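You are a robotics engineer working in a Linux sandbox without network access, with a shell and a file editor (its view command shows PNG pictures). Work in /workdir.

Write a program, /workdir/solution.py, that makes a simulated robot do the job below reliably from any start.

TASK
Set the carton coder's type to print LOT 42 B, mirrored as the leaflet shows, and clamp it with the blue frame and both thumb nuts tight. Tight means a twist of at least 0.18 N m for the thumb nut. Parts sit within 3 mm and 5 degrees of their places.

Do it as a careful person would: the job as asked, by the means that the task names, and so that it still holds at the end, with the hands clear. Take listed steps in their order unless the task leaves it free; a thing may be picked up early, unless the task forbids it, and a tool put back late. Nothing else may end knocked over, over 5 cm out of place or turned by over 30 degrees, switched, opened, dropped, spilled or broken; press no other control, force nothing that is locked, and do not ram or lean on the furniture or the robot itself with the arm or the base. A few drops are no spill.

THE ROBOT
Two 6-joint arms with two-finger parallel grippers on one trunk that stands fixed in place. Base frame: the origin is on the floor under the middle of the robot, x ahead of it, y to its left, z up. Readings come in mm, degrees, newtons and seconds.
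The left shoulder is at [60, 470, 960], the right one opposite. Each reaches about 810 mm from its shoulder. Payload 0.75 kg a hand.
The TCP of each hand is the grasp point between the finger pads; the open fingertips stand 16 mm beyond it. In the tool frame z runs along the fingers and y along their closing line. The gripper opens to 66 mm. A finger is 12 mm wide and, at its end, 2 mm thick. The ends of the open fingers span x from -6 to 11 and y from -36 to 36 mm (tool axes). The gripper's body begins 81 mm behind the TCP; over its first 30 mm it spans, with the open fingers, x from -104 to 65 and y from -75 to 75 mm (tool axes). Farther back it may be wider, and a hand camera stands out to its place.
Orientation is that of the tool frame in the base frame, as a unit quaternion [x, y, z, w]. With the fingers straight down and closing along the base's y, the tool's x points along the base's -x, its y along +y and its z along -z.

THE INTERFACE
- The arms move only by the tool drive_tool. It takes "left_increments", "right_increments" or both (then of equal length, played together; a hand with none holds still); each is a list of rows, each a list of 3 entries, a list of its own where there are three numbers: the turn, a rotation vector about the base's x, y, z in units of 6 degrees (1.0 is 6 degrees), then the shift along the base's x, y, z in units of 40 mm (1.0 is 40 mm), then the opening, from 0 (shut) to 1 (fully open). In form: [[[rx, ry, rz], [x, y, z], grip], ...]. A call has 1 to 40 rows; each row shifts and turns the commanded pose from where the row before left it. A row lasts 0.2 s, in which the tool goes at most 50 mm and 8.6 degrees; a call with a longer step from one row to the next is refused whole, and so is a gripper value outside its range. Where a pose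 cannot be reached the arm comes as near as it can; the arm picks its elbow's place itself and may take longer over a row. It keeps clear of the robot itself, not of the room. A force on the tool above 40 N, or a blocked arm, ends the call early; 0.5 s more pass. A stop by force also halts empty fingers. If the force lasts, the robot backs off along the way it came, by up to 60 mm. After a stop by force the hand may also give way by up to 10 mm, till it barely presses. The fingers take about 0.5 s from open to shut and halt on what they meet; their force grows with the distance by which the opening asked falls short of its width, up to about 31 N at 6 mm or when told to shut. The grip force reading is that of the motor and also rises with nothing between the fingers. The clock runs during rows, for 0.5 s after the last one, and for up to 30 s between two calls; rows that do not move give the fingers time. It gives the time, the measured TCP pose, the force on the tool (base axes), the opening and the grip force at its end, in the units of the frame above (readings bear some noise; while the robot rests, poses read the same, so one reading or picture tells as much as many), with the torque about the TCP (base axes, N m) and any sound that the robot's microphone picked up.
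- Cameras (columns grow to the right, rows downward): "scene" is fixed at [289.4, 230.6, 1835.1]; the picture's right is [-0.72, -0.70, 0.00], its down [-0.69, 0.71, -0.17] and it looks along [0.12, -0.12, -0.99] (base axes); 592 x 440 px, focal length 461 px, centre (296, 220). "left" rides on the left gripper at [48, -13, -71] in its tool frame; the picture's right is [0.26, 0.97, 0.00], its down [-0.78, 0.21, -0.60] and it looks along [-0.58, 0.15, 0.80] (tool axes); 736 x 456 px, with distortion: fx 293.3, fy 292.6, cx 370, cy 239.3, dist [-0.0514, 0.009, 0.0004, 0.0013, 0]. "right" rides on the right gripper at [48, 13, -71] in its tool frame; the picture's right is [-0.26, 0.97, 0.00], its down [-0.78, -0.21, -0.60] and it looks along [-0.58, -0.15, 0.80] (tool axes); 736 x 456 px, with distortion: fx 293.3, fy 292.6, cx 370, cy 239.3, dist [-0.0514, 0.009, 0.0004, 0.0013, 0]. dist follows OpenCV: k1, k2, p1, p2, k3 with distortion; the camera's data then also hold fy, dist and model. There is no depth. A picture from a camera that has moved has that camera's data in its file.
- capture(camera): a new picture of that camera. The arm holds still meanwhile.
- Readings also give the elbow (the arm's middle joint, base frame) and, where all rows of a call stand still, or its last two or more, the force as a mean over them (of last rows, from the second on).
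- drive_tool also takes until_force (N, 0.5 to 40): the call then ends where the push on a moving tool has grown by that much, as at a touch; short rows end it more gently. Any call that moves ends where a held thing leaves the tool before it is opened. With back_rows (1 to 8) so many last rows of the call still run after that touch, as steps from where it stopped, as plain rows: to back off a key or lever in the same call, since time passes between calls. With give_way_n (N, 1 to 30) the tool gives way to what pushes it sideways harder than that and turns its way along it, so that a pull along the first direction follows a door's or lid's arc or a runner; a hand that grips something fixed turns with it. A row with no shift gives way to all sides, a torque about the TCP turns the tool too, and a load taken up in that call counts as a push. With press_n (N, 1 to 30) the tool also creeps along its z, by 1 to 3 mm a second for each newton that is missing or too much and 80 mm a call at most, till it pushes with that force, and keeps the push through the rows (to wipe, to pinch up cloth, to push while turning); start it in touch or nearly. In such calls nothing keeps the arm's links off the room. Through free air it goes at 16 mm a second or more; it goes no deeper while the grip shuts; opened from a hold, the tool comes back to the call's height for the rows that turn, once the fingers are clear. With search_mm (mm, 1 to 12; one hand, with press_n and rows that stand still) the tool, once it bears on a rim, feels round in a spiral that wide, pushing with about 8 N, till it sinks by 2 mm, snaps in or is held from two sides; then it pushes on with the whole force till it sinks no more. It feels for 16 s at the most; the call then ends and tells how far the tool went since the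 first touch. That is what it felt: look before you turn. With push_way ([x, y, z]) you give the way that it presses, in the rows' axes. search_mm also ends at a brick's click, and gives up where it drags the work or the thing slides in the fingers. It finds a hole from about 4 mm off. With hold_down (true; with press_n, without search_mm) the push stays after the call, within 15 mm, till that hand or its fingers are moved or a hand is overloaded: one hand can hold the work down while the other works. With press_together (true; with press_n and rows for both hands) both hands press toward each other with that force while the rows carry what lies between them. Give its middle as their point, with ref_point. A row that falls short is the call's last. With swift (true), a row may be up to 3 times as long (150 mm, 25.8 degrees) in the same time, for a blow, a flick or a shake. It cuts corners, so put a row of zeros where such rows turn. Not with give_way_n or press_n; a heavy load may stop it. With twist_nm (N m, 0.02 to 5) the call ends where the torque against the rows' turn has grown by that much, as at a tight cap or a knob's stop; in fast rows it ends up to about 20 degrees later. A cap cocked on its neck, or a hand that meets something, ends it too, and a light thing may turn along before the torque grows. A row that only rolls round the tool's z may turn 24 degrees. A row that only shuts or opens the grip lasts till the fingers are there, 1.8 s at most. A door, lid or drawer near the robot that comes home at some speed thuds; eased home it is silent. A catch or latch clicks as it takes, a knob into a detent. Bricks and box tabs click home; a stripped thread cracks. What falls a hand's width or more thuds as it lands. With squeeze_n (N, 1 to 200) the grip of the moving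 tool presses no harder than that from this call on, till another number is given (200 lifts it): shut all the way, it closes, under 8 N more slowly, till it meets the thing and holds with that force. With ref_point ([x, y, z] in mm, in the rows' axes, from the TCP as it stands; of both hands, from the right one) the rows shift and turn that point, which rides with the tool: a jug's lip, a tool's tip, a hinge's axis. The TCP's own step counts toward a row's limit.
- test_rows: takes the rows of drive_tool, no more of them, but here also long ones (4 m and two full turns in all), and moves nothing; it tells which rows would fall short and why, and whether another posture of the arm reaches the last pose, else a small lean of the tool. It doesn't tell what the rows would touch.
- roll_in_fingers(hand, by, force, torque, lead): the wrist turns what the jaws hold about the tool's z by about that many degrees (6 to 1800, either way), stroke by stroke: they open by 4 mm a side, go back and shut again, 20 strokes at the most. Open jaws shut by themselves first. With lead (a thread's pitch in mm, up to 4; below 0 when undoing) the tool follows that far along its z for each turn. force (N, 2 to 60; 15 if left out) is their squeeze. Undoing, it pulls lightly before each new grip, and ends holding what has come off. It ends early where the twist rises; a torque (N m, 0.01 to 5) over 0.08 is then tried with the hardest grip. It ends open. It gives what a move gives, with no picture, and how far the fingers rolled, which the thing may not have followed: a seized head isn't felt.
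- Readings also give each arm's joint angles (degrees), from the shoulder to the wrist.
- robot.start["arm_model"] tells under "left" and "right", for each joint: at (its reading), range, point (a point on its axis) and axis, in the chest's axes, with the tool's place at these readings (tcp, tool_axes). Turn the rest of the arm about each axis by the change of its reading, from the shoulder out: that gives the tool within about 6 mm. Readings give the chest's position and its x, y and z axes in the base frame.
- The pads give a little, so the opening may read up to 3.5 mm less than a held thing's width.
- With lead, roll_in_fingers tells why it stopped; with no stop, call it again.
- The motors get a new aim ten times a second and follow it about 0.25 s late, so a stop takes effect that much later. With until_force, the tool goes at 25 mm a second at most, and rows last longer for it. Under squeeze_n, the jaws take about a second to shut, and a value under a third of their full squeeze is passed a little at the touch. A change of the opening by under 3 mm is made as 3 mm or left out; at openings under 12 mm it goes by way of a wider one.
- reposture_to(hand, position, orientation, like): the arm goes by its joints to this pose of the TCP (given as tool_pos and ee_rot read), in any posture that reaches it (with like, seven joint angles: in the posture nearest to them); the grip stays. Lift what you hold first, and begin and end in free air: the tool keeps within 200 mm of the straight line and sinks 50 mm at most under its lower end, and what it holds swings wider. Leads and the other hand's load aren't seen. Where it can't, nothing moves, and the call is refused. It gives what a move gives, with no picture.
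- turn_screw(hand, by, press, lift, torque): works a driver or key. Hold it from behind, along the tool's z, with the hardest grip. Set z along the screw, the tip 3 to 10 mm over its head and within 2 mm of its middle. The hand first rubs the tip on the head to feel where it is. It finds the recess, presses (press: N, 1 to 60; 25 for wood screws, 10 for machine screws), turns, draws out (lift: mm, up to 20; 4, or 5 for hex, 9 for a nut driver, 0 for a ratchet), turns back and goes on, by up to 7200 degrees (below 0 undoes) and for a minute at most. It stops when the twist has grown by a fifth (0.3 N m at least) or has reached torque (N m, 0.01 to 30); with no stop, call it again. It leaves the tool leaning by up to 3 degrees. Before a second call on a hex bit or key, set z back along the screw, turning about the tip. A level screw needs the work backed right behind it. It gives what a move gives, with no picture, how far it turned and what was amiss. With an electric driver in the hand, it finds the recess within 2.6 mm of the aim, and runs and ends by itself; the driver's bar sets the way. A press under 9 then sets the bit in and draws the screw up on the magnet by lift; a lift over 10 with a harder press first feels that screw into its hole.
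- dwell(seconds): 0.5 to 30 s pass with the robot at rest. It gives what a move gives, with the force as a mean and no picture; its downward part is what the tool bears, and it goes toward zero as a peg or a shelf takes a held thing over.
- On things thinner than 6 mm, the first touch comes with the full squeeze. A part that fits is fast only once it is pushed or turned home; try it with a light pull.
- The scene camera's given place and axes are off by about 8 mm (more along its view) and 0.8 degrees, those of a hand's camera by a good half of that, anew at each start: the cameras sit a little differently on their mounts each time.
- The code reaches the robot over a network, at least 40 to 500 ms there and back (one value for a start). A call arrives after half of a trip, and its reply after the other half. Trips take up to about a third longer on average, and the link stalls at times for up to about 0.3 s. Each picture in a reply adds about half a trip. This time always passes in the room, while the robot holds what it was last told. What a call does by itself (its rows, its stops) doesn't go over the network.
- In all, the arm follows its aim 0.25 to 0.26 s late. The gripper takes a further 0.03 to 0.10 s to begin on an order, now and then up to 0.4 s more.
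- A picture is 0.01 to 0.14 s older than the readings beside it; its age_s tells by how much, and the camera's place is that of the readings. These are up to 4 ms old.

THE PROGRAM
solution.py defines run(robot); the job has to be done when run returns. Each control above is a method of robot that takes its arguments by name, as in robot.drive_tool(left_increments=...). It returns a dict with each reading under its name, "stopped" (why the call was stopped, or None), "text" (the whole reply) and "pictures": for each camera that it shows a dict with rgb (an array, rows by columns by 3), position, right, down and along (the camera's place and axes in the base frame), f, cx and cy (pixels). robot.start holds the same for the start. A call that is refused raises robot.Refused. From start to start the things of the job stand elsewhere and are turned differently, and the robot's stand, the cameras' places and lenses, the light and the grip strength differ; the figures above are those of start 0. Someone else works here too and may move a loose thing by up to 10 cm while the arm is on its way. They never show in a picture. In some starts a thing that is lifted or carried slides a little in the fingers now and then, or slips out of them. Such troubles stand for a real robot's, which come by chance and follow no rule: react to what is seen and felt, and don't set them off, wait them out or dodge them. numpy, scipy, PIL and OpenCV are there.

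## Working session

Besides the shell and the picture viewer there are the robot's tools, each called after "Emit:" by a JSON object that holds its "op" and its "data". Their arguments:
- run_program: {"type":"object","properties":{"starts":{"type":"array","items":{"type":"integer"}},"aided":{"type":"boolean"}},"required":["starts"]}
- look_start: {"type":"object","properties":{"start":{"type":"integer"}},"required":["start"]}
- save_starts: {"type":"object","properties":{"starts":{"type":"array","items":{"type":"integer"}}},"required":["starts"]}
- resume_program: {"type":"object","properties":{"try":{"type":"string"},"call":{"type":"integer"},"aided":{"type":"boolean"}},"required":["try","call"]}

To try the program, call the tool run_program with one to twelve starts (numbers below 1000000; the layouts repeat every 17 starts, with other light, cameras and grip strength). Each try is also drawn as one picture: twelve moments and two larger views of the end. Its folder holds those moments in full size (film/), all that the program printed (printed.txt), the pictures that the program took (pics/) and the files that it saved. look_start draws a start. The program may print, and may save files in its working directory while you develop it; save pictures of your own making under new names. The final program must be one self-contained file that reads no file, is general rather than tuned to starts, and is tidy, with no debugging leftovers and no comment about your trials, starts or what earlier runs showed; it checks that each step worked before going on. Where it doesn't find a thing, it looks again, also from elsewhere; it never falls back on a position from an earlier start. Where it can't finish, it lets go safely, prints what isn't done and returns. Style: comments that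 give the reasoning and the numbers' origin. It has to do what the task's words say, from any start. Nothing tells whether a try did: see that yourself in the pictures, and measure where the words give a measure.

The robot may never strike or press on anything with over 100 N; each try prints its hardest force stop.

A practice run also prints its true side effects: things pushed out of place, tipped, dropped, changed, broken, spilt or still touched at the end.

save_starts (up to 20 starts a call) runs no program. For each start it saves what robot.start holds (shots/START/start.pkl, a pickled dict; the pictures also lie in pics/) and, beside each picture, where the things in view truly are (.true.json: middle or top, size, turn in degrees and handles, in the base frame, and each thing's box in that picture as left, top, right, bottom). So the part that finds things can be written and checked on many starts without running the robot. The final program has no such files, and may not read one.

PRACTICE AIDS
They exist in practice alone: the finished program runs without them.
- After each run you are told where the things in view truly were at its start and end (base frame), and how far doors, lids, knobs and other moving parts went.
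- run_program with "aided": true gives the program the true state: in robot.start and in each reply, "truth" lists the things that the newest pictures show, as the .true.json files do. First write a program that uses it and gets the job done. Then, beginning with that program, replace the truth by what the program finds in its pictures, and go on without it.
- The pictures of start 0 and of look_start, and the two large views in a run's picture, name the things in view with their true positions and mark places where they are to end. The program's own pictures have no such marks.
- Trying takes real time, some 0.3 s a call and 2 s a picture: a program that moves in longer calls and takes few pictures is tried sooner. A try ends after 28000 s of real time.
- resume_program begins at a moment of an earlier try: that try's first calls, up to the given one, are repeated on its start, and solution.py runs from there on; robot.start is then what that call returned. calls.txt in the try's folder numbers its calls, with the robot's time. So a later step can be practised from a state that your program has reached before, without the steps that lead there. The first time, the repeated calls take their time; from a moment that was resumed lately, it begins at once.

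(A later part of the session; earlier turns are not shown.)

Emit:
{"op": "run_program", "data": {"starts": [1008,1009,1010,1011,1012,1013,1014,1015,1016]}}

```text
start 1008: the program ran to its end; ended at 1495 s after 711 calls; force stops 0; side effects: none; picture: runs/048_start1008/film.png
truly, at the start (base frame, mm): letter b type block middle [351.0, 422.0, 751.0], turned 160.0 degrees; figure two type block middle [449.0, 275.0, 754.0], turned -54.0 degrees; figure four type block middle [487.0, 283.0, 754.0], turned 15.0 degrees; word lot type block middle [429.0, 111.0, 754.0], turned 8.0 degrees; clamp frame middle [401.0, -129.0, 755.0], turned -88.0 degrees; thumb nut middle [412.0, 451.0, 752.0], turned 51.0 degrees; thumb nut middle [544.0, 256.0, 752.0], turned -97.0 degrees; frame rest middle [401.0, -129.0, 746.0], turned -88.0 degrees; figure seven type block middle [371.0, 111.0, 762.0], turned -86.0 degrees; type holder middle [511.0, 53.0, 762.0], turned -86.0 degrees; figure one type block middle [364.0, 202.0, 762.0], turned -86.0 degrees; letter a type block middle [355.0, 317.0, 762.0], turned -86.0 degrees; leaflet middle [584.0, -260.0, 873.0], turned -131.0 degrees; type board middle [362.0, 217.0, 744.0], turned -86.0 degrees; rear open box tuck flap middle [732.0, -18.0, 912.0], turned to 62.0 degrees (shut 10.0, open 80.0); rear open box lid middle [751.0, -14.0, 856.0], turned to 115.0 degrees (shut 0.0, open 115.0)
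truly, at the end (base frame, mm): letter b type block middle [505.0, 130.0, 768.0], turned -86.0 degrees; figure two type block middle [506.0, 114.0, 768.0], turned -86.0 degrees; figure four type block middle [508.0, 99.0, 768.0], turned -86.0 degrees; word lot type block middle [510.0, 73.0, 768.0], turned -86.0 degrees; clamp frame middle [508.0, 97.0, 765.0], turned -86.0 degrees; thumb nut middle [502.0, 168.0, 780.0], turned 127.0 degrees; thumb nut middle [512.0, 28.0, 780.0], turned -118.0 degrees; letter a type block middle [355.0, 317.0, 762.0], turned -86.0 degrees; figure one type block middle [364.0, 202.0, 762.0], turned -86.0 degrees; type board middle [362.0, 217.0, 744.0], turned -86.0 degrees
truly, parts that move: rear open box tuck flap turns from 10 (shut) to 80 (open) degrees: 62 at the start, 62 to 62 on the way, 62 at the end; rear open box lid turns from 0 (shut) to 115 (open) degrees: 115 at the start, 115 to 115 on the way, 115 at the end; rear open box right dust flap turns from 0 (shut) to 150 (open) degrees: 112 at the start, 112 to 112 on the way, 112 at the end
Trying again: the LOT is not where it was

start 1009: the program ran to its end; ended at 1533 s after 678 calls; force stops 0; side effects: none; picture: runs/048_start1009/film.png
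truly, at the start (base frame, mm): letter b type block middle [504.0, 184.0, 771.0], turned 17.0 degrees; figure two type block middle [546.0, 148.0, 765.0], turned 44.0 degrees; figure four type block middle [568.0, 173.0, 771.0], turned 179.0 degrees; word lot type block middle [330.0, 2.0, 771.0], turned -169.0 degrees; clamp frame middle [416.0, -115.0, 772.0], turned -81.0 degrees; thumb nut middle [584.0, 123.0, 769.0], turned 147.0 degrees; thumb nut middle [460.0, 43.0, 769.0], turned -114.0 degrees; frame rest middle [416.0, -115.0, 763.0], turned -81.0 degrees; figure seven type block middle [400.0, 65.0, 779.0], turned -101.0 degrees; figure one type block middle [417.0, 154.0, 779.0], turned -101.0 degrees; type board middle [420.0, 169.0, 761.0], turned -101.0 degrees; letter a type block middle [439.0, 267.0, 779.0], turned -101.0 degrees; type holder middle [519.0, -28.0, 779.0], turned -101.0 degrees; leaflet middle [506.0, -350.0, 890.0], turned -146.0 degrees
truly, at the end (base frame, mm): letter b type block middle [535.0, 47.0, 785.0], turned -101.0 degrees; figure two type block middle [531.0, 31.0, 785.0], turned -101.0 degrees; figure four type block middle [528.0, 17.0, 785.0], turned -101.0 degrees; word lot type block middle [523.0, -9.0, 785.0], turned -101.0 degrees; clamp frame middle [529.0, 16.0, 782.0], turned -101.0 degrees; thumb nut middle [541.0, 84.0, 797.0], turned 29.0 degrees; thumb nut middle [514.0, -53.0, 797.0], turned 82.0 degrees; leaflet middle [506.0, -350.0, 890.0], turned -146.0 degrees; letter a type block middle [439.0, 267.0, 779.0], turned -101.0 degrees; sweet sachet middle [540.0, -537.0, 766.0], turned 159.0 degrees; sweet sachet middle [553.0, -521.0, 760.0], turned 100.0 degrees; sweet sachet middle [562.0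, -578.0, 771.0], turned 115.0 degrees; sweet sachet middle [534.0, -636.0, 760.0], turned -121.0 degrees; figure one type block middle [417.0, 154.0, 779.0], turned -101.0 degrees; type board middle [420.0, 169.0, 761.0], turned -101.0 degrees
truly, parts that move: rear open box tuck flap turns from 10 (shut) to 80 (open) degrees: 62 at the start, 62 to 62 on the way, 62 at the end; rear open box lid turns from 0 (shut) to 115 (open) degrees: 115 at the start, 115 to 115 on the way, 115 at the end; rear open box right dust flap turns from 0 (shut) to 150 (open) degrees: 112 at the start, 112 to 112 on the way, 112 at the end

start 1010: the program ran to its end; ended at 1915 s after 904 calls; force stops 0; side effects: none; picture: runs/048_start1010/film.png
truly, at the start (base frame, mm): letter b type block middle [530.0, 203.0, 767.0], turned -89.0 degrees; figure two type block middle [528.0, 128.0, 767.0], turned -76.0 degrees; figure four type block middle [456.0, 51.0, 767.0], turned -172.0 degrees; word lot type block middle [451.0, 258.0, 767.0], turned 97.0 degrees; clamp frame middle [366.0, -210.0, 769.0], turned -88.0 degrees; thumb nut middle [458.0, 113.0, 766.0], turned -41.0 degrees; thumb nut middle [320.0, 173.0, 766.0], turned 27.0 degrees; frame rest middle [366.0, -210.0, 760.0], turned -88.0 degrees; figure seven type block middle [394.0, -1.0, 775.0], turned -88.0 degrees; type holder middle [531.0, -65.0, 776.0], turned -88.0 degrees; figure one type block middle [390.0, 90.0, 775.0], turned -88.0 degrees; letter a type block middle [386.0, 205.0, 775.0], turned -88.0 degrees; type board middle [390.0, 105.0, 758.0], turned -88.0 degrees; leaflet middle [591.0, -381.0, 887.0], turned -133.0 degrees; rear open box tuck flap middle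 [749.0, -145.0, 926.0], turned to 62.0 degrees (shut 10.0, open 80.0)
truly, at the end (base frame, mm): letter b type block middle [529.0, 14.0, 781.0], turned -88.0 degrees; figure two type block middle [530.0, -3.0, 781.0], turned -88.0 degrees; figure four type block middle [530.0, -18.0, 781.0], turned -88.0 degrees; word lot type block middle [530.0, -44.0, 781.0], turned -88.0 degrees; clamp frame middle [530.0, -19.0, 779.0], turned 92.0 degrees; thumb nut middle [532.0, -90.0, 794.0], turned 114.0 degrees; thumb nut middle [527.0, 50.0, 794.0], turned 20.0 degrees; frame rest middle [366.0, -210.0, 760.0], turned -87.0 degrees; leaflet middle [591.0, -381.0, 887.0], turned -133.0 degrees; letter a type block middle [386.0, 205.0, 775.0], turned -88.0 degrees
truly, parts that move: rear open box tuck flap turns from 10 (shut) to 80 (open) degrees: 62 at the start, 62 to 62 on the way, 62 at the end; rear open box lid turns from 0 (shut) to 115 (open) degrees: 115 at the start, 115 to 115 on the way, 115 at the end; rear open box right dust flap turns from 0 (shut) to 150 (open) degrees: 112 at the start, 112 to 112 on the way, 112 at the end; rear open box left dust flap turns from 0 (shut) to 150 (open) degrees: 112 at the start, 112 to 112 on the way, 112 at the end
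Trying again: the right arm halted: stopped in row 8 (right hand): the held thing left the tool; the commanded pose is now the measured one
Trying again: the left arm halted: stopped in row 8 (left hand): the held thing left the tool; the commanded pose is now the measured one
Trying again: the right arm halted: stopped in row 33 (right hand): the held thing left the tool; the commanded pose is now the measured one

start 1011: the program ran to its end; ended at 1657 s after 690 calls; force stops 0; side effects: none; picture: runs/048_start1011/film.png
truly, at the start (base frame, mm): letter b type block middle [269.0, 337.0, 761.0], turned 138.0 degrees; figure two type block middle [412.0, 192.0, 761.0], turned -34.0 degrees; figure four type block middle [367.0, 143.0, 761.0], turned -90.0 degrees; word lot type block middle [419.0, 298.0, 761.0], turned 44.0 degrees; clamp frame middle [366.0, -228.0, 762.0], turned -71.0 degrees; thumb nut middle [339.0, 332.0, 759.0], turned 52.0 degrees; thumb nut middle [243.0, 281.0, 759.0], turned -100.0 degrees; figure seven type block middle [324.0, -2.0, 769.0], turned -85.0 degrees; figure one type block middle [316.0, 89.0, 769.0], turned -85.0 degrees; type holder middle [465.0, -58.0, 769.0], turned -85.0 degrees; type board middle [314.0, 104.0, 751.0], turned -85.0 degrees; letter a type block middle [305.0, 203.0, 769.0], turned -85.0 degrees; frame rest middle [366.0, -228.0, 753.0], turned -71.0 degrees; marker cap middle [545.0, 249.0, 755.0], turned 13.0 degrees; rear open box tuck flap middle [687.0, -127.0, 919.0], turned to 62.0 degrees (shut 10.0, open 80.0); marker pen middle [558.0, 199.0, 756.0], turned 13.0 degrees
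truly, at the end (base frame, mm): letter b type block middle [458.0, 20.0, 775.0], turned -85.0 degrees; figure two type block middle [459.0, 4.0, 775.0], turned -85.0 degrees; figure four type block middle [461.0, -11.0, 775.0], turned -85.0 degrees; word lot type block middle [463.0, -37.0, 775.0], turned -85.0 degrees; clamp frame middle [461.0, -13.0, 772.0], turned 95.0 degrees; thumb nut middle [467.0, -84.0, 787.0], turned 101.0 degrees; thumb nut middle [455.0, 56.0, 787.0], turned -118.0 degrees; leaflet middle [542.0, -371.0, 880.0], turned -130.0 degrees; letter a type block middle [305.0, 203.0, 769.0], turned -85.0 degrees; frame rest middle [367.0, -228.0, 753.0], turned -71.0 degrees
truly, parts that move: rear open box tuck flap turns from 10 (shut) to 80 (open) degrees: 62 at the start, 62 to 62 on the way, 62 at the end; rear open box lid turns from 0 (shut) to 115 (open) degrees: 115 at the start, 115 to 115 on the way, 115 at the end; rear open box right dust flap turns from 0 (shut) to 150 (open) degrees: 112 at the start, 112 to 112 on the way, 112 at the end; rear open box left dust flap turns from 0 (shut) to 150 (open) degrees: 112 at the start, 112 to 112 on the way, 112 at the end

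start 1012: the program ran to its end; ended at 1483 s after 696 calls; force stops 0; side effects: type four on the floor; picture: runs/048_start1012/film.png
truly, at the start (base frame, mm): letter b type block middle [295.0, 231.0, 756.0], turned 169.0 degrees; figure two type block middle [354.0, -110.0, 756.0], turned 30.0 degrees; figure four type block middle [287.0, 135.0, 756.0], turned 103.0 degrees; word lot type block middle [381.0, 327.0, 756.0], turned 0.0 degrees; clamp frame middle [309.0, -236.0, 758.0], turned -64.0 degrees; thumb nut middle [506.0, 94.0, 755.0], turned 140.0 degrees; thumb nut middle [284.0, 84.0, 755.0], turned 2.0 degrees; letter a type block middle [356.0, 197.0, 764.0], turned -96.0 degrees; figure one type block middle [344.0, 83.0, 764.0], turned -96.0 degrees; type board middle [346.0, 98.0, 747.0], turned -96.0 degrees; figure seven type block middle [336.0, -8.0, 764.0], turned -96.0 degrees; marker cap middle [600.0, 197.0, 751.0], turned 2.0 degrees; marker pen middle [603.0, 145.0, 752.0], turned 2.0 degrees; type holder middle [463.0, -90.0, 765.0], turned -96.0 degrees; frame rest middle [309.0, -236.0, 749.0], turned -64.0 degrees; packing slip middle [698.0, 53.0, 743.0], turned 89.0 degrees
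truly, at the end (base frame, mm): letter b type block middle [295.0, 231.0, 756.0], turned 169.0 degrees; figure two type block middle [354.0, -110.0, 756.0], turned 30.0 degrees; word lot type block middle [468.0, -46.0, 770.0], turned -96.0 degrees; clamp frame middle [309.0, -236.0, 758.0], turned -64.0 degrees; thumb nut middle [506.0, 94.0, 755.0], turned 140.0 degrees; thumb nut middle [284.0, 84.0, 755.0], turned 2.0 degrees; leaflet middle [480.0, -411.0, 875.0], turned -141.0 degrees; frame rest middle [309.0, -236.0, 749.0], turned -64.0 degrees; letter a type block middle [356.0, 197.0, 764.0], turned -96.0 degrees
truly, parts that move: rear open box tuck flap turns from 10 (shut) to 80 (open) degrees: 62 at the start, 62 to 62 on the way, 62 at the end; rear open box lid turns from 0 (shut) to 115 (open) degrees: 115 at the start, 115 to 115 on the way, 115 at the end; rear open box right dust flap turns from 0 (shut) to 150 (open) degrees: 112 at the start, 112 to 112 on the way, 112 at the end; rear open box left dust flap turns from 0 (shut) to 150 (open) degrees: 112 at the start, 112 to 112 on the way, 112 at the end
Trying again: the 4 is not where it was
Trying again: the left arm halted: stopped in row 5 (left hand): the held thing left the tool; the commanded pose is now the measured one
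Trying again: the 4 is not to be seen
Trying again: the 4 is not where it was
Trying again: the 4 is not to be seen
Trying again: the 4 is not to be seen
Trying again: the 4 is not to be seen
Trying again: the 4 is not to be seen
Trying again: the 4 is not to be seen
Giving up: the 4 is not to be seen.  Not done: the 4 is not in its place, the 2 is not in its place, the B is not in its place, the frame is not in its place, the nut is not in its place, the nut is not in its place, a nut is not tight, a nut is not tight.

start 1013: the program ran to its end; ended at 1775 s after 840 calls; force stops 0; side effects: none; picture: runs/048_start1013/film.png
truly, at the start (base frame, mm): letter b type block middle [268.0, 106.0, 760.0], turned 149.0 degrees; figure two type block middle [403.0, 247.0, 760.0], turned 97.0 degrees; figure four type block middle [473.0, 134.0, 760.0], turned -117.0 degrees; word lot type block middle [492.0, -111.0, 765.0], turned 162.0 degrees; clamp frame middle [579.0, -236.0, 762.0], turned -29.0 degrees; thumb nut middle [448.0, -185.0, 759.0], turned -79.0 degrees; thumb nut middle [431.0, 75.0, 759.0], turned -13.0 degrees; letter a type block middle [332.0, 115.0, 768.0], turned -58.0 degrees; figure one type block middle [394.0, 18.0, 768.0], turned -58.0 degrees; type board middle [386.0, 30.0, 751.0], turned -58.0 degrees; marker cap middle [518.0, 240.0, 755.0], turned 41.0 degrees; marker pen middle [553.0, 201.0, 756.0], turned 41.0 degrees; figure seven type block middle [442.0, -59.0, 768.0], turned -58.0 degrees; packing slip middle [609.0, 342.0, 747.0], turned 117.0 degrees; type holder middle [591.0, -69.0, 768.0], turned -57.0 degrees; packing slip middle [685.0, 189.0, 747.0], turned 128.0 degrees
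truly, at the end (base frame, mm): letter b type block middle [549.0, -4.0, 774.0], turned -57.0 degrees; figure two type block middle [558.0, -18.0, 774.0], turned -57.0 degrees; figure four type block middle [566.0, -31.0, 774.0], turned -57.0 degrees; word lot type block middle [580.0, -53.0, 774.0], turned -57.0 degrees; clamp frame middle [567.0, -32.0, 771.0], turned 123.0 degrees; thumb nut middle [528.0, 27.0, 786.0], turned -172.0 degrees; thumb nut middle [604.0, -91.0, 786.0], turned -97.0 degrees
truly, parts that move: rear open box tuck flap turns from 10 (shut) to 80 (open) degrees: 62 at the start, 62 to 62 on the way, 62 at the end; rear open box lid turns from 0 (shut) to 115 (open) degrees: 115 at the start, 115 to 115 on the way, 115 at the end; rear open box right dust flap turns from 0 (shut) to 150 (open) degrees: 112 at the start, 112 to 112 on the way, 112 at the end

start 1014: the program ran to its end; ended at 1281 s after 614 calls; force stops 0; side effects: none; picture: runs/048_start1014/film.png
truly, at the start (base frame, mm): letter b type block middle [477.0, 307.0, 754.0], turned -146.0 degrees; figure two type block middle [528.0, 301.0, 754.0], turned 112.0 degrees; figure four type block middle [306.0, 316.0, 754.0], turned -126.0 degrees; word lot type block middle [481.0, 243.0, 754.0], turned -64.0 degrees; clamp frame middle [384.0, -80.0, 756.0], turned -104.0 degrees; thumb nut middle [495.0, 424.0, 753.0], turned -72.0 degrees; thumb nut middle [369.0, 457.0, 753.0], turned 15.0 degrees; figure seven type block middle [369.0, 118.0, 762.0], turned -86.0 degrees; frame rest middle [384.0, -80.0, 747.0], turned -104.0 degrees; type holder middle [508.0, 58.0, 762.0], turned -86.0 degrees; figure one type block middle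 [363.0, 209.0, 762.0], turned -86.0 degrees; type board middle [362.0, 224.0, 745.0], turned -86.0 degrees; letter a type block middle [355.0, 324.0, 762.0], turned -86.0 degrees; leaflet middle [577.0, -256.0, 873.0], turned -131.0 degrees; rear open box tuck flap middle [728.0, -16.0, 912.0], turned to 62.0 degrees (shut 10.0, open 80.0); marker cap middle [596.0, 363.0, 749.0], turned 12.0 degrees
truly, at the end (base frame, mm): letter b type block middle [503.0, 137.0, 768.0], turned -87.0 degrees; figure two type block middle [505.0, 119.0, 768.0], turned -87.0 degrees; figure four type block middle [505.0, 104.0, 768.0], turned -87.0 degrees; word lot type block middle [507.0, 78.0, 768.0], turned -87.0 degrees; clamp frame middle [506.0, 102.0, 765.0], turned -87.0 degrees; thumb nut middle [509.0, 33.0, 780.0], turned 93.0 degrees; thumb nut middle [501.0, 173.0, 780.0], turned 48.0 degrees; letter a type block middle [355.0, 324.0, 762.0], turned -86.0 degrees; figure one type block middle [363.0, 209.0, 762.0], turned -86.0 degrees; type board middle [362.0, 224.0, 745.0], turned -86.0 degrees
truly, parts that move: rear open box tuck flap turns from 10 (shut) to 80 (open) degrees: 62 at the start, 62 to 62 on the way, 62 at the end; rear open box lid turns from 0 (shut) to 115 (open) degrees: 115 at the start, 115 to 115 on the way, 115 at the end; rear open box right dust flap turns from 0 (shut) to 150 (open) degrees: 112 at the start, 112 to 112 on the way, 112 at the end

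start 1015: the program ran to its end; ended at 1620 s after 748 calls; force stops 0; side effects: none; picture: runs/048_start1015/film.png
truly, at the start (base frame, mm): letter b type block middle [481.0, 57.0, 760.0], turned -115.0 degrees; figure two type block middle [461.0, 175.0, 760.0], turned 83.0 degrees; figure four type block middle [451.0, -53.0, 760.0], turned -19.0 degrees; word lot type block middle [533.0, 274.0, 760.0], turned -65.0 degrees; clamp frame middle [459.0, -198.0, 761.0], turned -109.0 degrees; thumb nut middle [458.0, 102.0, 758.0], turned -110.0 degrees; thumb nut middle [312.0, 302.0, 758.0], turned -20.0 degrees; letter a type block middle [380.0, 262.0, 768.0], turned -84.0 degrees; figure one type block middle [393.0, 148.0, 768.0], turned -84.0 degrees; type board middle [391.0, 162.0, 750.0], turned -84.0 degrees; figure seven type block middle [403.0, 57.0, 768.0], turned -84.0 degrees; frame rest middle [459.0, -198.0, 752.0], turned -109.0 degrees; type holder middle [545.0, 3.0, 768.0], turned -84.0 degrees; marker cap middle [619.0, 313.0, 754.0], turned 14.0 degrees; marker pen middle [633.0, 262.0, 755.0], turned 14.0 degrees; leaflet middle [628.0, -307.0, 879.0], turned -129.0 degrees
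truly, at the end (base frame, mm): letter b type block middle [537.0, 80.0, 773.0], turned -84.0 degrees; figure two type block middle [539.0, 64.0, 773.0], turned -84.0 degrees; figure four type block middle [540.0, 49.0, 773.0], turned -84.0 degrees; word lot type block middle [543.0, 23.0, 773.0], turned -84.0 degrees; clamp frame middle [541.0, 47.0, 771.0], turned 96.0 degrees; thumb nut middle [547.0, -22.0, 786.0], turned 159.0 degrees; thumb nut middle [533.0, 118.0, 786.0], turned 64.0 degrees; letter a type block middle [380.0, 262.0, 768.0], turned -84.0 degrees; type board middle [391.0, 162.0, 750.0], turned -84.0 degrees; figure one type block middle [393.0, 148.0, 768.0], turned -84.0 degrees
truly, parts that move: rear open box tuck flap turns from 10 (shut) to 80 (open) degrees: 62 at the start, 62 to 62 on the way, 62 at the end; rear open box lid turns from 0 (shut) to 115 (open) degrees: 115 at the start, 115 to 115 on the way, 115 at the end; rear open box right dust flap turns from 0 (shut) to 150 (open) degrees: 112 at the start, 112 to 112 on the way, 112 at the end

start 1016: the program ran to its end; ended at 1707 s after 706 calls; force stops 0; side effects: none; picture: runs/048_start1016/film.png
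truly, at the start (base frame, mm): letter b type block middle [299.0, -144.0, 765.0], turned 77.0 degrees; figure two type block middle [542.0, 192.0, 765.0], turned 73.0 degrees; figure four type block middle [452.0, 101.0, 765.0], turned 81.0 degrees; word lot type block middle [472.0, 169.0, 765.0], turned -71.0 degrees; clamp frame middle [375.0, -231.0, 766.0], turned -92.0 degrees; thumb nut middle [440.0, -38.0, 763.0], turned -11.0 degrees; thumb nut middle [301.0, 33.0, 763.0], turned 114.0 degrees; letter a type block middle [360.0, 141.0, 773.0], turned -88.0 degrees; figure one type block middle [365.0, 26.0, 773.0], turned -88.0 degrees; type board middle [364.0, 41.0, 755.0], turned -88.0 degrees; figure seven type block middle [368.0, -65.0, 773.0], turned -88.0 degrees; marker cap middle [602.0, 174.0, 759.0], turned 10.0 degrees; marker pen middle [612.0, 123.0, 760.0], turned 10.0 degrees; type holder middle [506.0, -129.0, 773.0], turned -88.0 degrees; frame rest middle [375.0, -231.0, 757.0], turned -92.0 degrees; packing slip middle [719.0, 45.0, 752.0], turned 97.0 degrees
truly, at the end (base frame, mm): letter b type block middle [503.0, -51.0, 779.0], turned -88.0 degrees; figure two type block middle [504.0, -67.0, 779.0], turned -88.0 degrees; figure four type block middle [504.0, -82.0, 779.0], turned -88.0 degrees; word lot type block middle [505.0, -108.0, 779.0], turned -88.0 degrees; clamp frame middle [505.0, -84.0, 776.0], turned 92.0 degrees; thumb nut middle [506.0, -153.0, 791.0], turned 143.0 degrees; thumb nut middle [502.0, -14.0, 791.0], turned -93.0 degrees; leaflet middle [567.0, -445.0, 884.0], turned -133.0 degrees; frame rest middle [375.0, -231.0, 757.0], turned -92.0 degrees; letter a type block middle [360.0, 141.0,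 773.0], turned -88.0 degrees
truly, parts that move: rear open box tuck flap turns from 10 (shut) to 80 (open) degrees: 62 at the start, 62 to 62 on the way, 62 at the end; rear open box lid turns from 0 (shut) to 115 (open) degrees: 115 at the start, 115 to 115 on the way, 115 at the end; rear open box right dust flap turns from 0 (shut) to 150 (open) degrees: 112 at the start, 112 to 112 on the way, 112 at the end
```

```bash
cd /workdir && sed -n 1130,1660p solution.py
```

```text
    starts = []
    for yaw in (-6, -4, -2, 0, 2, 4, 6):
        m, scores = guess @ pose(rz=yaw), 0
        for edges in holder_edges(apply(inv(m), eye)):
            pixels, normals = in_picture(picture, m, edges)
            scores = scores + (sample(slope, pixels + shifts[:, None]) * normals).sum((1, 2))
        swing = turn_onto(*picture.rays([middle, middle + shifts[scores.argmax()]]))
        starts.append((scores.max(), pose(*eye) @ swing @ pose(*-eye) @ m))
    start = max(starts, key=lambda s: s[0])[1]
    # The long sides say nothing about the place along them, so try some.
    return max((fit(holder_edges, start @ pose(along), [picture], (10, 10, 15, 3, 3, 3),
                    (8, 5, 3, 2)) for along in (-8, 0, 8)), key=lambda f: f.share)


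class Bench:
    """Both arms, what they know of the bench, and how they move and look about over it."""

    def __init__(self, robot):
        self.robot = robot
        self.arms = [Arm(robot, "left"), Arm(robot, "right")]
        self.workers = []            # the arms that reach the holder and are calibrated
        self.holder = None
        self.room = None             # over the work area: the distance to anything but bare table
        self.parts = []              # loose parts, the spare type too
        self.fitted = []             # parts that are in their places
        self.sightings = []          # (picture, holder pose in the camera frame, weights)

    @property
    def table(self):
        return self.holder[2, 3]

    def under(self, part):
        return np.r_[part.middle[:2], self.table]

    def obstacles(self, without=()):
        parts = [part for part in self.parts + self.fitted if part not in without]
        return ([obstacle(self.holder @ m, corners) for m, corners in FIXTURES] + [TRUNK]
                + [obstacle(part.pose, solid) for part in parts for solid in part.kind.solids])

    # ---- moving about

    @staticmethod
    def parking_pose(arm):
        """High in front of the arm's own shoulder, out of the other arm's way."""
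        return shifted(DOWN, SHOULDER[arm.side] + (190, 0, 90))

    def park(self, arm):
        if not arm.parked:
            self.swing(arm, self.parking_pose(arm))
            arm.parked = True

    def swing(self, arm, target):
        """Go by the joints to a pose in free air, on the lowest arch that clears everything.

        Low, because a part that slips out of the fingers should not fall far.
        """
        strays = obstacle(raised(self.holder, 18), FIXTURES[0][1])   # a part may have been moved
        obstacles = self.obstacles(without=[arm.held]) + [strays]
        load = apply(arm.hold, arm.held.kind.corners) if arm.held else ()
        opening = max(arm.opening, arm.grip * FULL_OPENING)
        ends = np.array([arm.tool, target])
        least_bend = np.minimum(inverse(arm.side, ends)[:, 2], 30)
        arches = []
        for level in ends[:, 2, 3].min() + np.arange(0, 330, 10):
            tops = np.array([raised(end, max(level - end[2, 3], 0)) for end in ends])
            if arches and (inverse(arm.side, tops)[:, 2] < least_bend).any():
                break                # any higher would stretch the elbow
            across = np.linspace(*inverse(arm.side, tops), 60)
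            gap = clearance(forward(arm.side, across), opening, obstacles, load).min()
            up = inverse(arm.side, between(arm.tool, tops[0]))
            down = inverse(arm.side, between(tops[1], target))
            arches.append((gap - level / 100, np.vstack([up, across, down])))
            if gap > 20:             # twice what the arm sags
                break
        arm.follow(max(arches, key=lambda arch: arch[0])[1], 0.7 if arm.held else 1.0)

    def travel(self, arm, target):
        for other in self.arms:
            if other is not arm:
                self.park(other)
        self.swing(arm, target)

    def viewpoints(self, arm, point, ranges):
        """Tool poses within reach, in free air, whose camera looks down on a point."""
        turns = np.array([pose(rz=azimuth) @ DOWN @ pose(ry=tilt) @ pose(rx=roll)
                          for azimuth in range(0, 360, 20) for tilt in (-20, 0, 20, 40)
                          for roll in (-22, 0, 22)])
        tools = []
        for length in ranges:
            for rise in (0.1, 0.4):      # between the fingertips, or in the free half above them
                ahead = apply(arm.mount, unit(np.array([0, -rise, 1])) * length)
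                tools.append(shifted(turns, point - turns[:, :3, :3] @ ahead))
        tools = np.vstack(tools)
        steep = unit((tools @ arm.mount)[:, :3, 3] - point)[:, 2] > 0.7
        tools = tools[steep & (strain(arm, tools) < 0.5)]
        return tools[clearance(tools, FULL_OPENING, self.obstacles()) > 28]

    def best_view(self, point, ranges, merit, arms=None):
        """Take the view of a point with the most `merit(arm, tools)`, less a toll on travel."""
        choices = []
        for arm in arms or self.workers:
            tools = self.viewpoints(arm, point, ranges)
            if len(tools):
                way = abs(inverse(arm.side, tools) - arm.joints).max(1)
                worth = merit(arm, tools) - way / 900 - 0.1 * arm.parked
                choices.append((worth.max(), arm, tools[worth.argmax()]))
        if not choices:
            return None
        _, arm, tool = max(choices, key=lambda choice: choice[0])
        arm.grip = 1.0
        try:
            self.travel(arm, tool)
        except Trouble as trouble:       # a picture from where the hand got to is still of use
            print(trouble)
        return arm.look()

    # ---- finding the holder and calibrating on it

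    def wide_pictures(self):
        """The scene camera's picture; then, should that not do, a sweep with each hand."""
        yield Picture(self.robot.capture(camera="scene")["pictures"]["scene"])
        for swing in (55, 25, -5, -35):
            for arm in self.arms:
                q = inverse(arm.side, shifted(self.parking_pose(arm), (120, 0, 20)))
                q[0] = swing if arm.side == "right" else -swing
                arm.command(forward(arm.side, q))
                picture = arm.look()
                self.start_parked(arm)
                yield picture

    def start_parked(self, arm):
        arm.command(self.parking_pose(arm))
        arm.parked = True

    def find_holder(self):
        for arm in self.arms:
            self.start_parked(arm)
        for picture in self.wide_pictures():
            score, guess = spot_holder(picture)
            arms = sorted(self.arms, key=lambda arm: norm(SHOULDER[arm.side] - guess[:3, 3]))
            if score > 0.35 and self.confirm_holder(arms[0], guess):
                self.workers = [arm for arm in arms if self.calibrate(arm)]
                if self.workers:
                    return
            self.start_parked(arms[0])
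        raise Trouble("the type holder is not to be seen")

    def confirm_holder(self, arm, guess):
        """Check a guess by hand camera, from above the tallest thing on the bench (265 mm).

        Short of reach, the hand leans outward, so that its fingers still hide nothing.
        """
        way = guess[:3, 3] - SHOULDER[arm.side]
        far = norm(way[:2]) - 110
        out = np.clip(far, 200, 490)
        arm.command(pose(*SHOULDER[arm.side], rz=heading(way)) @ pose(out, 0, 100) @ DOWN
                    @ pose(ry=np.clip((out - far) / 5, -25, 0)))
        arm.parked = False
        score, self.holder = spot_holder(arm.look())
        off = six(inv(guess) @ self.holder)
        return score > 0.45 or score > 0.35 and norm(off[:3]) < 60 and abs(off[5]) < 20

    def calibrate(self, arm):
        """Look at the holder from very different postures and work out the arm's errors.

        Each good view gives six numbers; seven of them pin the 16 unknowns down well.
        """
        def merit(_, tools):
            change = inverse(arm.side, tools)[:, None] - np.array(postures or [arm.joints])
            novelty = norm(change / (40, 30, 50, 50, 50, 170), axis=2).min(1)    # their usual spans
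            if arm.window is None:           # the fingers need bright table behind them
                downward = -tools[:, 2, 2] - (tools @ arm.mount)[:, 2, 2]
                return downward + 0.1 * len(postures) * novelty
            border = apply(self.holder, loop(rectangle(110, 45, 5), "", 30).points)
            return novelty + 6 * arm.would_see(tools, border).mean(1).clip(0, 0.85)

        postures, good = [], 0
        while good < 7 and len(postures) < 5 + good:
            # Until the arm's errors are roughly known, it keeps its distance.
            ranges = [180, 250] if good else [280]
            picture = self.best_view(self.holder[:3, 3], ranges, merit, [arm])
            if picture is None:
                break
            postures.append(arm.joints)
            if arm.window is None:
                if not arm.measure_mount():
                    continue
                picture = arm.look()
            found = fit_holder(picture, self.holder, 44 if good < 2 else 20)
            if found.share > 0.7 and found.count > 70:
                self.add_sighting(picture, found)
                good += 1
        return good >= 4

    def add_sighting(self, picture, found):
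        """Refit the joint offsets, camera mounts and holder pose to all views of the holder."""
        # Edges are good to 0.3 pixel; the arm repeats to about 0.25 mm and 0.1 degree.
        doubt = (inv(found.information / 0.3 ** 2 + 1e-4 * np.eye(6))
                 + np.diag([0.25] * 3 + [0.1] * 3) ** 2)
        self.sightings.append((picture, inv(picture.camera) @ found.pose,
                               np.linalg.cholesky(inv(doubt)).T))
        arms = [arm for arm in self.arms if any(p.arm is arm for p, _, _ in self.sightings)]
        start = self.holder
        # The heavy joints read within a degree and the wrist within three; the fingers have
        # already given the mount to about half a millimetre.
        likely = np.array([0.7, 0.7, 0.7, 2.5, 2.5, 2.5, 0.4, 0.4, 0.4, 0.25, 0.25, 0.25])

        def misfit(x):
            self.holder = start @ pose(*x[:3], rz=x[3])
            errors = []
            for arm, own in zip(arms, x[4:].reshape(-1, 12)):
                arm.offsets, arm.mount = own[:6], pose(*own[6:]) @ arm.finger_mount
                readings, seen, weights = map(np.array, zip(*(
                    (p.reading, m, w) for p, m, w in self.sightings if p.arm is arm)))
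                cameras = forward(arm.side, readings + arm.offsets) @ arm.mount
                off = inv(self.holder) @ cameras @ seen
                turns = Rotation.from_matrix(off[:, :3, :3]).as_rotvec()
                off = np.c_[off[:, :3, 3], np.degrees(turns)]
                errors += [np.einsum("nij,nj->ni", weights, off).ravel(), own / likely]
            return np.concatenate(errors)

        first = np.concatenate([np.zeros(4)] + [np.r_[arm.offsets, np.zeros(6)] for arm in arms])
        misfit(least_squares(misfit, first, loss="soft_l1", f_scale=2, max_nfev=30).x)
        for p, _, _ in self.sightings:
            p.camera = forward(p.arm.side, p.reading + p.arm.offsets) @ p.arm.mount

    # ---- finding the loose parts

    def work_area(self, cell, z):
        """A grid of base-frame points over the free part of the bench."""
        x, y = np.meshgrid(*(np.arange(low, high, cell) for low, high in WORK_AREA.T))
        return apply(self.holder, np.dstack([x, y, np.full(x.shape, z)]))

    @staticmethod
    def overlooks(eyes, points, within):
        """Whether points are near enough to a camera, and within 50 degrees of its plumb line."""
        way = eyes - points
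        return (norm(way, axis=-1) < within) & (unit(way)[..., 2] > 0.64)

    def overview(self, points, pictures):
        """Add pictures until each of the points shows in two of them."""
        for _ in range(10):
            need = 2 - sum((p.sees(points) & self.overlooks(p.camera[:3, 3], points, FAR)
                            for p in pictures), np.zeros(len(points)))
            wanted = points[need > 0]
            if len(wanted) <= 0.02 * len(points):
                break

            def coverage(arm, tools):
                eyes = (tools @ arm.mount)[:, None, :3, 3]
                share = (arm.would_see(tools, wanted) & self.overlooks(eyes, wanted, FAR)).mean(1)
                for p in pictures:           # a second look is worth most from somewhere else
                    share *= (norm(eyes[:, 0] - p.camera[:3, 3], axis=1) / 90).clip(0, 1)
                return share

            crowd = norm(wanted[:, None] - wanted, axis=2) < 170
            middle = wanted[crowd[crowd.sum(1).argmax()]].mean(0)
            picture = self.best_view(middle, [270], coverage)
            if picture is None:              # out of every camera's reach
                points = points[norm(points - middle, axis=1) > 120]
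            else:
                pictures.append(picture)

    def colour_map(self, pictures, stuff, z):
        """How much of a colour the pictures agree on at height z, on a 2 mm grid."""
        grid = self.work_area(2, z)
        total, views = np.zeros((2,) + grid.shape[:2])
        for p in pictures:
            weight = p.sees(grid) & self.overlooks(p.camera[:3, 3], grid, FAR)
            total += weight * sample(p.channel(stuff), p.project(grid))
            views += weight
        return grid, total / np.maximum(views, 1)

    def spots(self, pictures, stuff, ground):
        """Places where a part of this colour seems to be, the clearest first.

        They lie on the table if `ground` is 0, else at that height on the holder.  Brass
        mirrors what it stands on, so even a faint spot of it is worth a look.
        """
        height, least = (21, 0.14) if stuff == "brass" else (17, 0.33)
        grid, colour = self.colour_map(pictures, stuff, ground + height)
        blob = cv2.GaussianBlur(colour, (0, 0), 2.5)
        if stuff == "paint":         # the frame's top is 1000 cells; on its rest it lies 12 mm up
            _, labels = cv2.connectedComponents(np.uint8(blob > 0.25))
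            amounts = np.bincount(labels.ravel(), colour.ravel())
            return [grid[labels == k].mean(0) - (0, 0, height - 12) for k in np.argsort(-amounts)
                    if k and amounts[k] > 300]
        if stuff == "dark":          # only round spots, unlike the bench's edge and the nest
            wide = cv2.GaussianBlur(colour, (0, 0), 4, borderType=cv2.BORDER_REPLICATE)
            xx, yy, xy = (cv2.Sobel(wide, -1, *order) / 4 for order in ((2, 0), (0, 2), (1, 1)))
            blob = 45 * (-(xx + yy) / 2 - np.hypot((xx - yy) / 2, xy))     # 1 for a nut on its own
        peaks = (blob == cv2.dilate(blob, np.ones((9, 9)))) & (blob > least)
        peaks[[0, -1]] = peaks[:, [0, -1]] = False
        if ground:
            peaks &= (abs(apply(inv(self.holder), grid)[..., :2]) < (95, 33)).all(2)
        elif stuff == "dark":
            peaks &= distance(grid, [obstacle(self.holder @ m, c) for m, c in FIXTURES[2:]]) > 3
        return list(grid[peaks][np.argsort(-blob[peaks])[:11]] - (0, 0, height))

    def close_ups(self, spot, size, pictures):
        """Two near pictures of a spot from different sides, taking new ones where needed."""
        around = spot + np.r_[circle(size, 0, count=8), circle(size, FACE_Z, count=8)]
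        within = 215 + size
        chosen = []

        def apart(eyes):                 # by 22 degrees, which gives the depth to a millimetre
            return np.all([unit(eyes - spot) @ unit(p.camera[:3, 3] - spot) < 0.93
                           for p in chosen], axis=0)

        def merit(arm, tools):
            eyes = (tools @ arm.mount)[:, :3, 3]
            return (2 * arm.would_see(tools, around).mean(1) + apart(eyes)
                    + unit(eyes - spot)[:, 2].clip(0, 0.9) - norm(eyes - spot, axis=1) / 400)

        for p in sorted(pictures, key=lambda p: norm(p.camera[:3, 3] - spot)):
            eye = p.camera[:3, 3]
            if (len(chosen) < 2 and self.overlooks(eye, spot, within) and apart(eye)
                    and p.sees(around).mean() > 0.85):
                chosen.append(p)
        while len(chosen) < 2:
            picture = self.best_view(spot, [within - 60, within - 10], merit)
            if picture is None:
                break
            chosen.append(picture)
            pictures.append(picture)
        return chosen

    def examine(self, kinds, spot, pictures, known):
        """The part at a spot and the views that show it, or None where no camera gets near."""
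        results = []
        for _ in range(2):
            views = self.close_ups(spot, kinds[0].size, pictures)
            if not views:
                break
            part = recognise(kinds, spot, views, known)
            part.pose = raised(part.pose, max(0, self.table - lowest(part.kind, part.pose)))
            results.append((part, views))
            if part.score > SURE or part.score < 0.4 and part.kind is NUT:
                break
            # It may have been moved between the pictures, so take two new ones.
            spot, pictures = np.r_[part.middle[:2], spot[2]] if part.score > 0.4 else spot, []
        return max(results, key=lambda result: result[0].score, default=(None, None))

    def sits(self, part, pictures):
        """Whether views from two sides show a part at its pose, and a block the right way round.

        The limits are the task's 3 mm and 5 degrees, and 1.5 mm for the error of the views.
        Each view may be off by that much, so the marks are matched in each by itself.
        """
        def match(m):
            m = fit(part.kind.marks, m, views, (3, 3, 3, 2, 2, 4), (8, 4, 2)).pose
            fits = [fit(part.kind.marks, m, [view], (1, 1, 1, 0.1, 0.1, 0.1), (5, 3, 2))
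                    for view in views]
            return m, np.mean([f.share for f in fits])

        views = self.close_ups(part.pose[:3, 3], part.kind.size - 6, pictures)
        if not views:
            return False
        (found, share), (_, share_reversed) = match(part.pose), match(part.pose @ pose(rz=180))
        off = inv(part.pose) @ found
        least = 0.5 if part.kind is NUT else 0.72    # knurls are rough; a wrong letter gets 0.66
        return (share > max(least, share_reversed - 0.12)
                and norm(off[:3, 3]) < 4.5 and lean(off) < 5)

    def find(self, kinds, spots, pictures, known):
        """The parts of these kinds that lie at the spots, other than the known ones."""
        known, seen, found = [part for part in known if part.kind in kinds], {}, []
        for spot in spots:
            others = known + list(seen)
            if not missing(kinds, known + [part for part in seen if part.score > SURE]):
                break
            if not any(part.covers(np.r_[spot[:2], part.middle[2]]) for part in others):
                part, views = self.examine(missing(kinds, self.fitted), spot, pictures, others)
                # Much else is black, but a doubtful block still counts as an obstacle.
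                if part and part.score > (0.6 if part.kind is NUT else 0.35):
                    seen[part] = views
        # There is one block of each kind, so a lying one is what the standing ones leave over,
        # and more likely one that has been handled than a spare.
        for part in sorted(seen, key=lambda part: -part.score - 0.25 * upright(part.pose)):
            left = missing(kinds, known + found)
            if not upright(part.pose):
                left = [kind for kind in left if kind in ORDER] or left
            if part.kind in left:
                found.append(part)
            elif left:
                found.append(recognise(left, self.under(part), seen[part], known + found))
        return found

    def survey(self, around=None, pictures=(), depth=np.inf):
        """Find the loose parts afresh: on the whole bench, or within 135 mm of a point.

        That takes in a part that someone has moved by 100 mm.  The cameras go no farther
        than needed to see `depth` mm behind the holder.
        """
        def inside(point):
            return around is None or norm((point - around)[:2]) < 135

        pictures = list(pictures)
        points = self.work_area(35, 15).reshape(-1, 3)
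        points = points[(distance(points + (0, 0, 40), self.obstacles()) > 0)
                        & (apply(inv(self.holder), points)[:, 1] < depth)]
        self.overview(points[list(map(inside, points))], pictures)
        parts = [part for part in self.parts if not inside(part.middle)]
        for kinds in [FRAME], list(BLOCKS.values()), [NUT]:
            spots = [spot for ground in (0, THREAD_END)
                     for spot in self.spots(pictures, kinds[0].stuff, ground) if inside(spot)]
            parts += self.find(kinds, spots, pictures, self.fitted + parts)
        # A block is hard to make out on the wood or in the row, so it may still be where it was.
        for part in self.parts:
            if missing([part.kind], self.fitted + parts) and part.kind is not NUT:
                parts += [part] if part.kind not in ORDER or self.sits(part, pictures) else []
        self.parts = parts
        if around is None:
            bare = np.uint8(self.colour_map(pictures, "bare", 4)[1] > 0.6)
            self.room = 2 * cv2.distanceTransform(np.pad(bare, 1), cv2.DIST_L2, 5)[1:-1, 1:-1]


# ---------------------------------------------------------------- picking and carrying

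HOVER = 32.0         # height of a last look: the fingertips just clear a standing block
PLAY = 13.0          # the jaws open by this much more than the part is wide
EMPTY = 8.0          # jaws that shut farther hold nothing: the narrowest part is 12 mm
SIGHT = 28.0         # the camera sees the pads at this angle to the fingers
REGRIP = 2.0         # what putting a part down and taking it anew costs, in units of strain
HANDY = 430.0        # this far from its shoulder a hand can point down and lean every way


def awkwardness(tools):
    """The cost of a leaning hand, and of a flat view, which measures a part badly."""
    slant, sight = 180 - lean(tools), 180 - lean(tools @ pose(ry=-SIGHT))
    return (slant / 55) ** 2 + ((sight - 45).clip(0) / 35) ** 2


class Handler(Bench):
    """Picks parts up and carries them, putting them down on the way where one grip won't do."""

    def __init__(self, robot):
        super().__init__(robot)
        self.failures = []           # tool poses at which something went wrong
        self.focus = None            # the part being worked on

    def grip_costs(self, part, poses):
        """How awkward each grip is with the part at each pose: an array (poses, arms, grips)."""
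        kind, others = part.kind, self.obstacles(without=[part])
        costs = np.full((len(poses), len(self.workers), len(kind.grips)), np.inf, np.float32)
        for g, grip in enumerate(kind.grips):
            tools = poses @ grip
            # The hand leans by 60 degrees at most, and the jaws close within 30 of level.
            possible = (lean(tools) > 119) & (abs(tools[:, 2, 1]) < 0.49)
            if not possible.any():
                continue
            tools = tools[possible]
            # The frame is so thin that the fingertips are meant to touch what it lies on.
            gaps = clearance(raised(tools, 4 * (kind is FRAME)), kind.widths[g] + PLAY, others)
            cost = np.where(gaps > 0, 2 * (1 - gaps.clip(0, 6) / 6) ** 2, np.inf)
            cost += awkwardness(tools) + kind.risks[g]
            for failure in self.failures:    # whatever the cause was, another grip may avoid it
                apart = tools - failure
                cost += 1.5 * ((norm(apart[:, :2, 3], axis=1) < 20)
                               & (norm(apart[:, :3, :3], axis=(1, 2)) < 0.5))
            for a, arm in enumerate(self.workers):
                reach = strain(arm, tools) + strain(arm, raised(tools, HOVER))
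                costs[possible, a, g] = cost + reach
        return costs

    def resting_places(self, part):
        """Poses in which the part could be put down on bare table, with 16 mm all round it.

        Few strips are wide enough for the frame, so its rows are close; and as a nut fits
        between its corners, its sides are checked every 20 mm.
        """
        rests = part.kind.rests[:1] if lean(part.pose) < 30 else part.kind.rests
        step, scales = (15, np.linspace(1, 0, 5)) if part.kind is FRAME else (45, [1])
        local = np.array([pose(x, y, rz=yaw) @ rest
                          for x in range(-360, 181, 45) for y in range(-180, 91, step)
                          for rest in rests for yaw in range(0, 360, 30)])
        rim = np.vstack([part.kind.corners * (scale, 1, 1) for scale in scales])
        rims = rim @ np.swapaxes(local[:, :3, :3], 1, 2) + local[:, None, :3, 3]
        others = self.obstacles(without=[part])[1:]          # all but the table
        room = np.minimum(sample(self.room, (rims[..., :2] - WORK_AREA[0]) / 2),
                          distance(apply(self.holder, rims), others))
        return self.holder @ local[room.min(1) > 16]

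    def brink(self, places):
        """A toll of up to 2 on places from which a part might roll off the bench."""
        edge = ((inv(self.holder) @ places)[:, :2, 3] - WORK_AREA[0]).min(1)
        return 2 * (1 - edge / 120).clip(0) ** 2

    def plan(self, part, final):
        """The cheapest way to get the part into one of the final grips (costs by arm and grip).

        Returns the arm (None if there is no way), its grip, and the tool pose to put the
        part down at (None if that grip is a final one).
        """
        poses = part.kind.alike(part.pose)
        takings = self.grip_costs(part, poses)
        taking = takings.min(0)
        for a, arm in enumerate(self.workers):
            if arm.held:
                taking[:] = np.inf
                taking[a, arm.grip_index] = 0
        direct = np.where(upright(part.pose), final, np.inf)     # else stand it up first
        indirect = np.full(final.shape, np.inf)
        if (taking + direct).min() > REGRIP:
            places = self.resting_places(part)
            there = self.grip_costs(part, places)
            finishing = np.where(upright(places)[:, None, None], final, np.inf)
            # A part that is let go leaning by up to 22 degrees falls onto its rest by itself.
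            family, tilt = np.divmod(np.arange(len(part.kind.grips)), len(TILTS))
            steps = np.arange(-3, 4)[:, None]
            nearby = family * len(TILTS) + (tilt + steps).clip(0, len(TILTS) - 1)
            leaning = there[..., nearby] + np.float32(0.15 * steps ** 2)
            for _ in range(3):               # up to three stopovers
                rest = (there + np.minimum(finishing, indirect)).min((1, 2), initial=np.inf)
                detours = leaning.min(2) + REGRIP + (rest + self.brink(places))[:, None, None]
                indirect = detours.min(0, initial=np.inf)
        onward = np.minimum(direct, indirect)
        total = taking + onward
        a, g = np.unravel_index(total.argmin(), total.shape)
        if np.isinf(total[a, g]):
            return None, None, None
        part.pose = poses[takings[:, a, g].argmin()]
        if onward[a, g] == direct[a, g]:
            return self.workers[a], g, None
        place = detours[:, a, g].argmin()
        release = nearby[leaning[place, a, :, g].argmin(), g]
        return self.workers[a], g, places[place] @ part.kind.grips[release]

    def fetch(self, part, final):
        """Get the part into one of the final grips.  Returns the arm that holds it."""
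        self.focus = part
```

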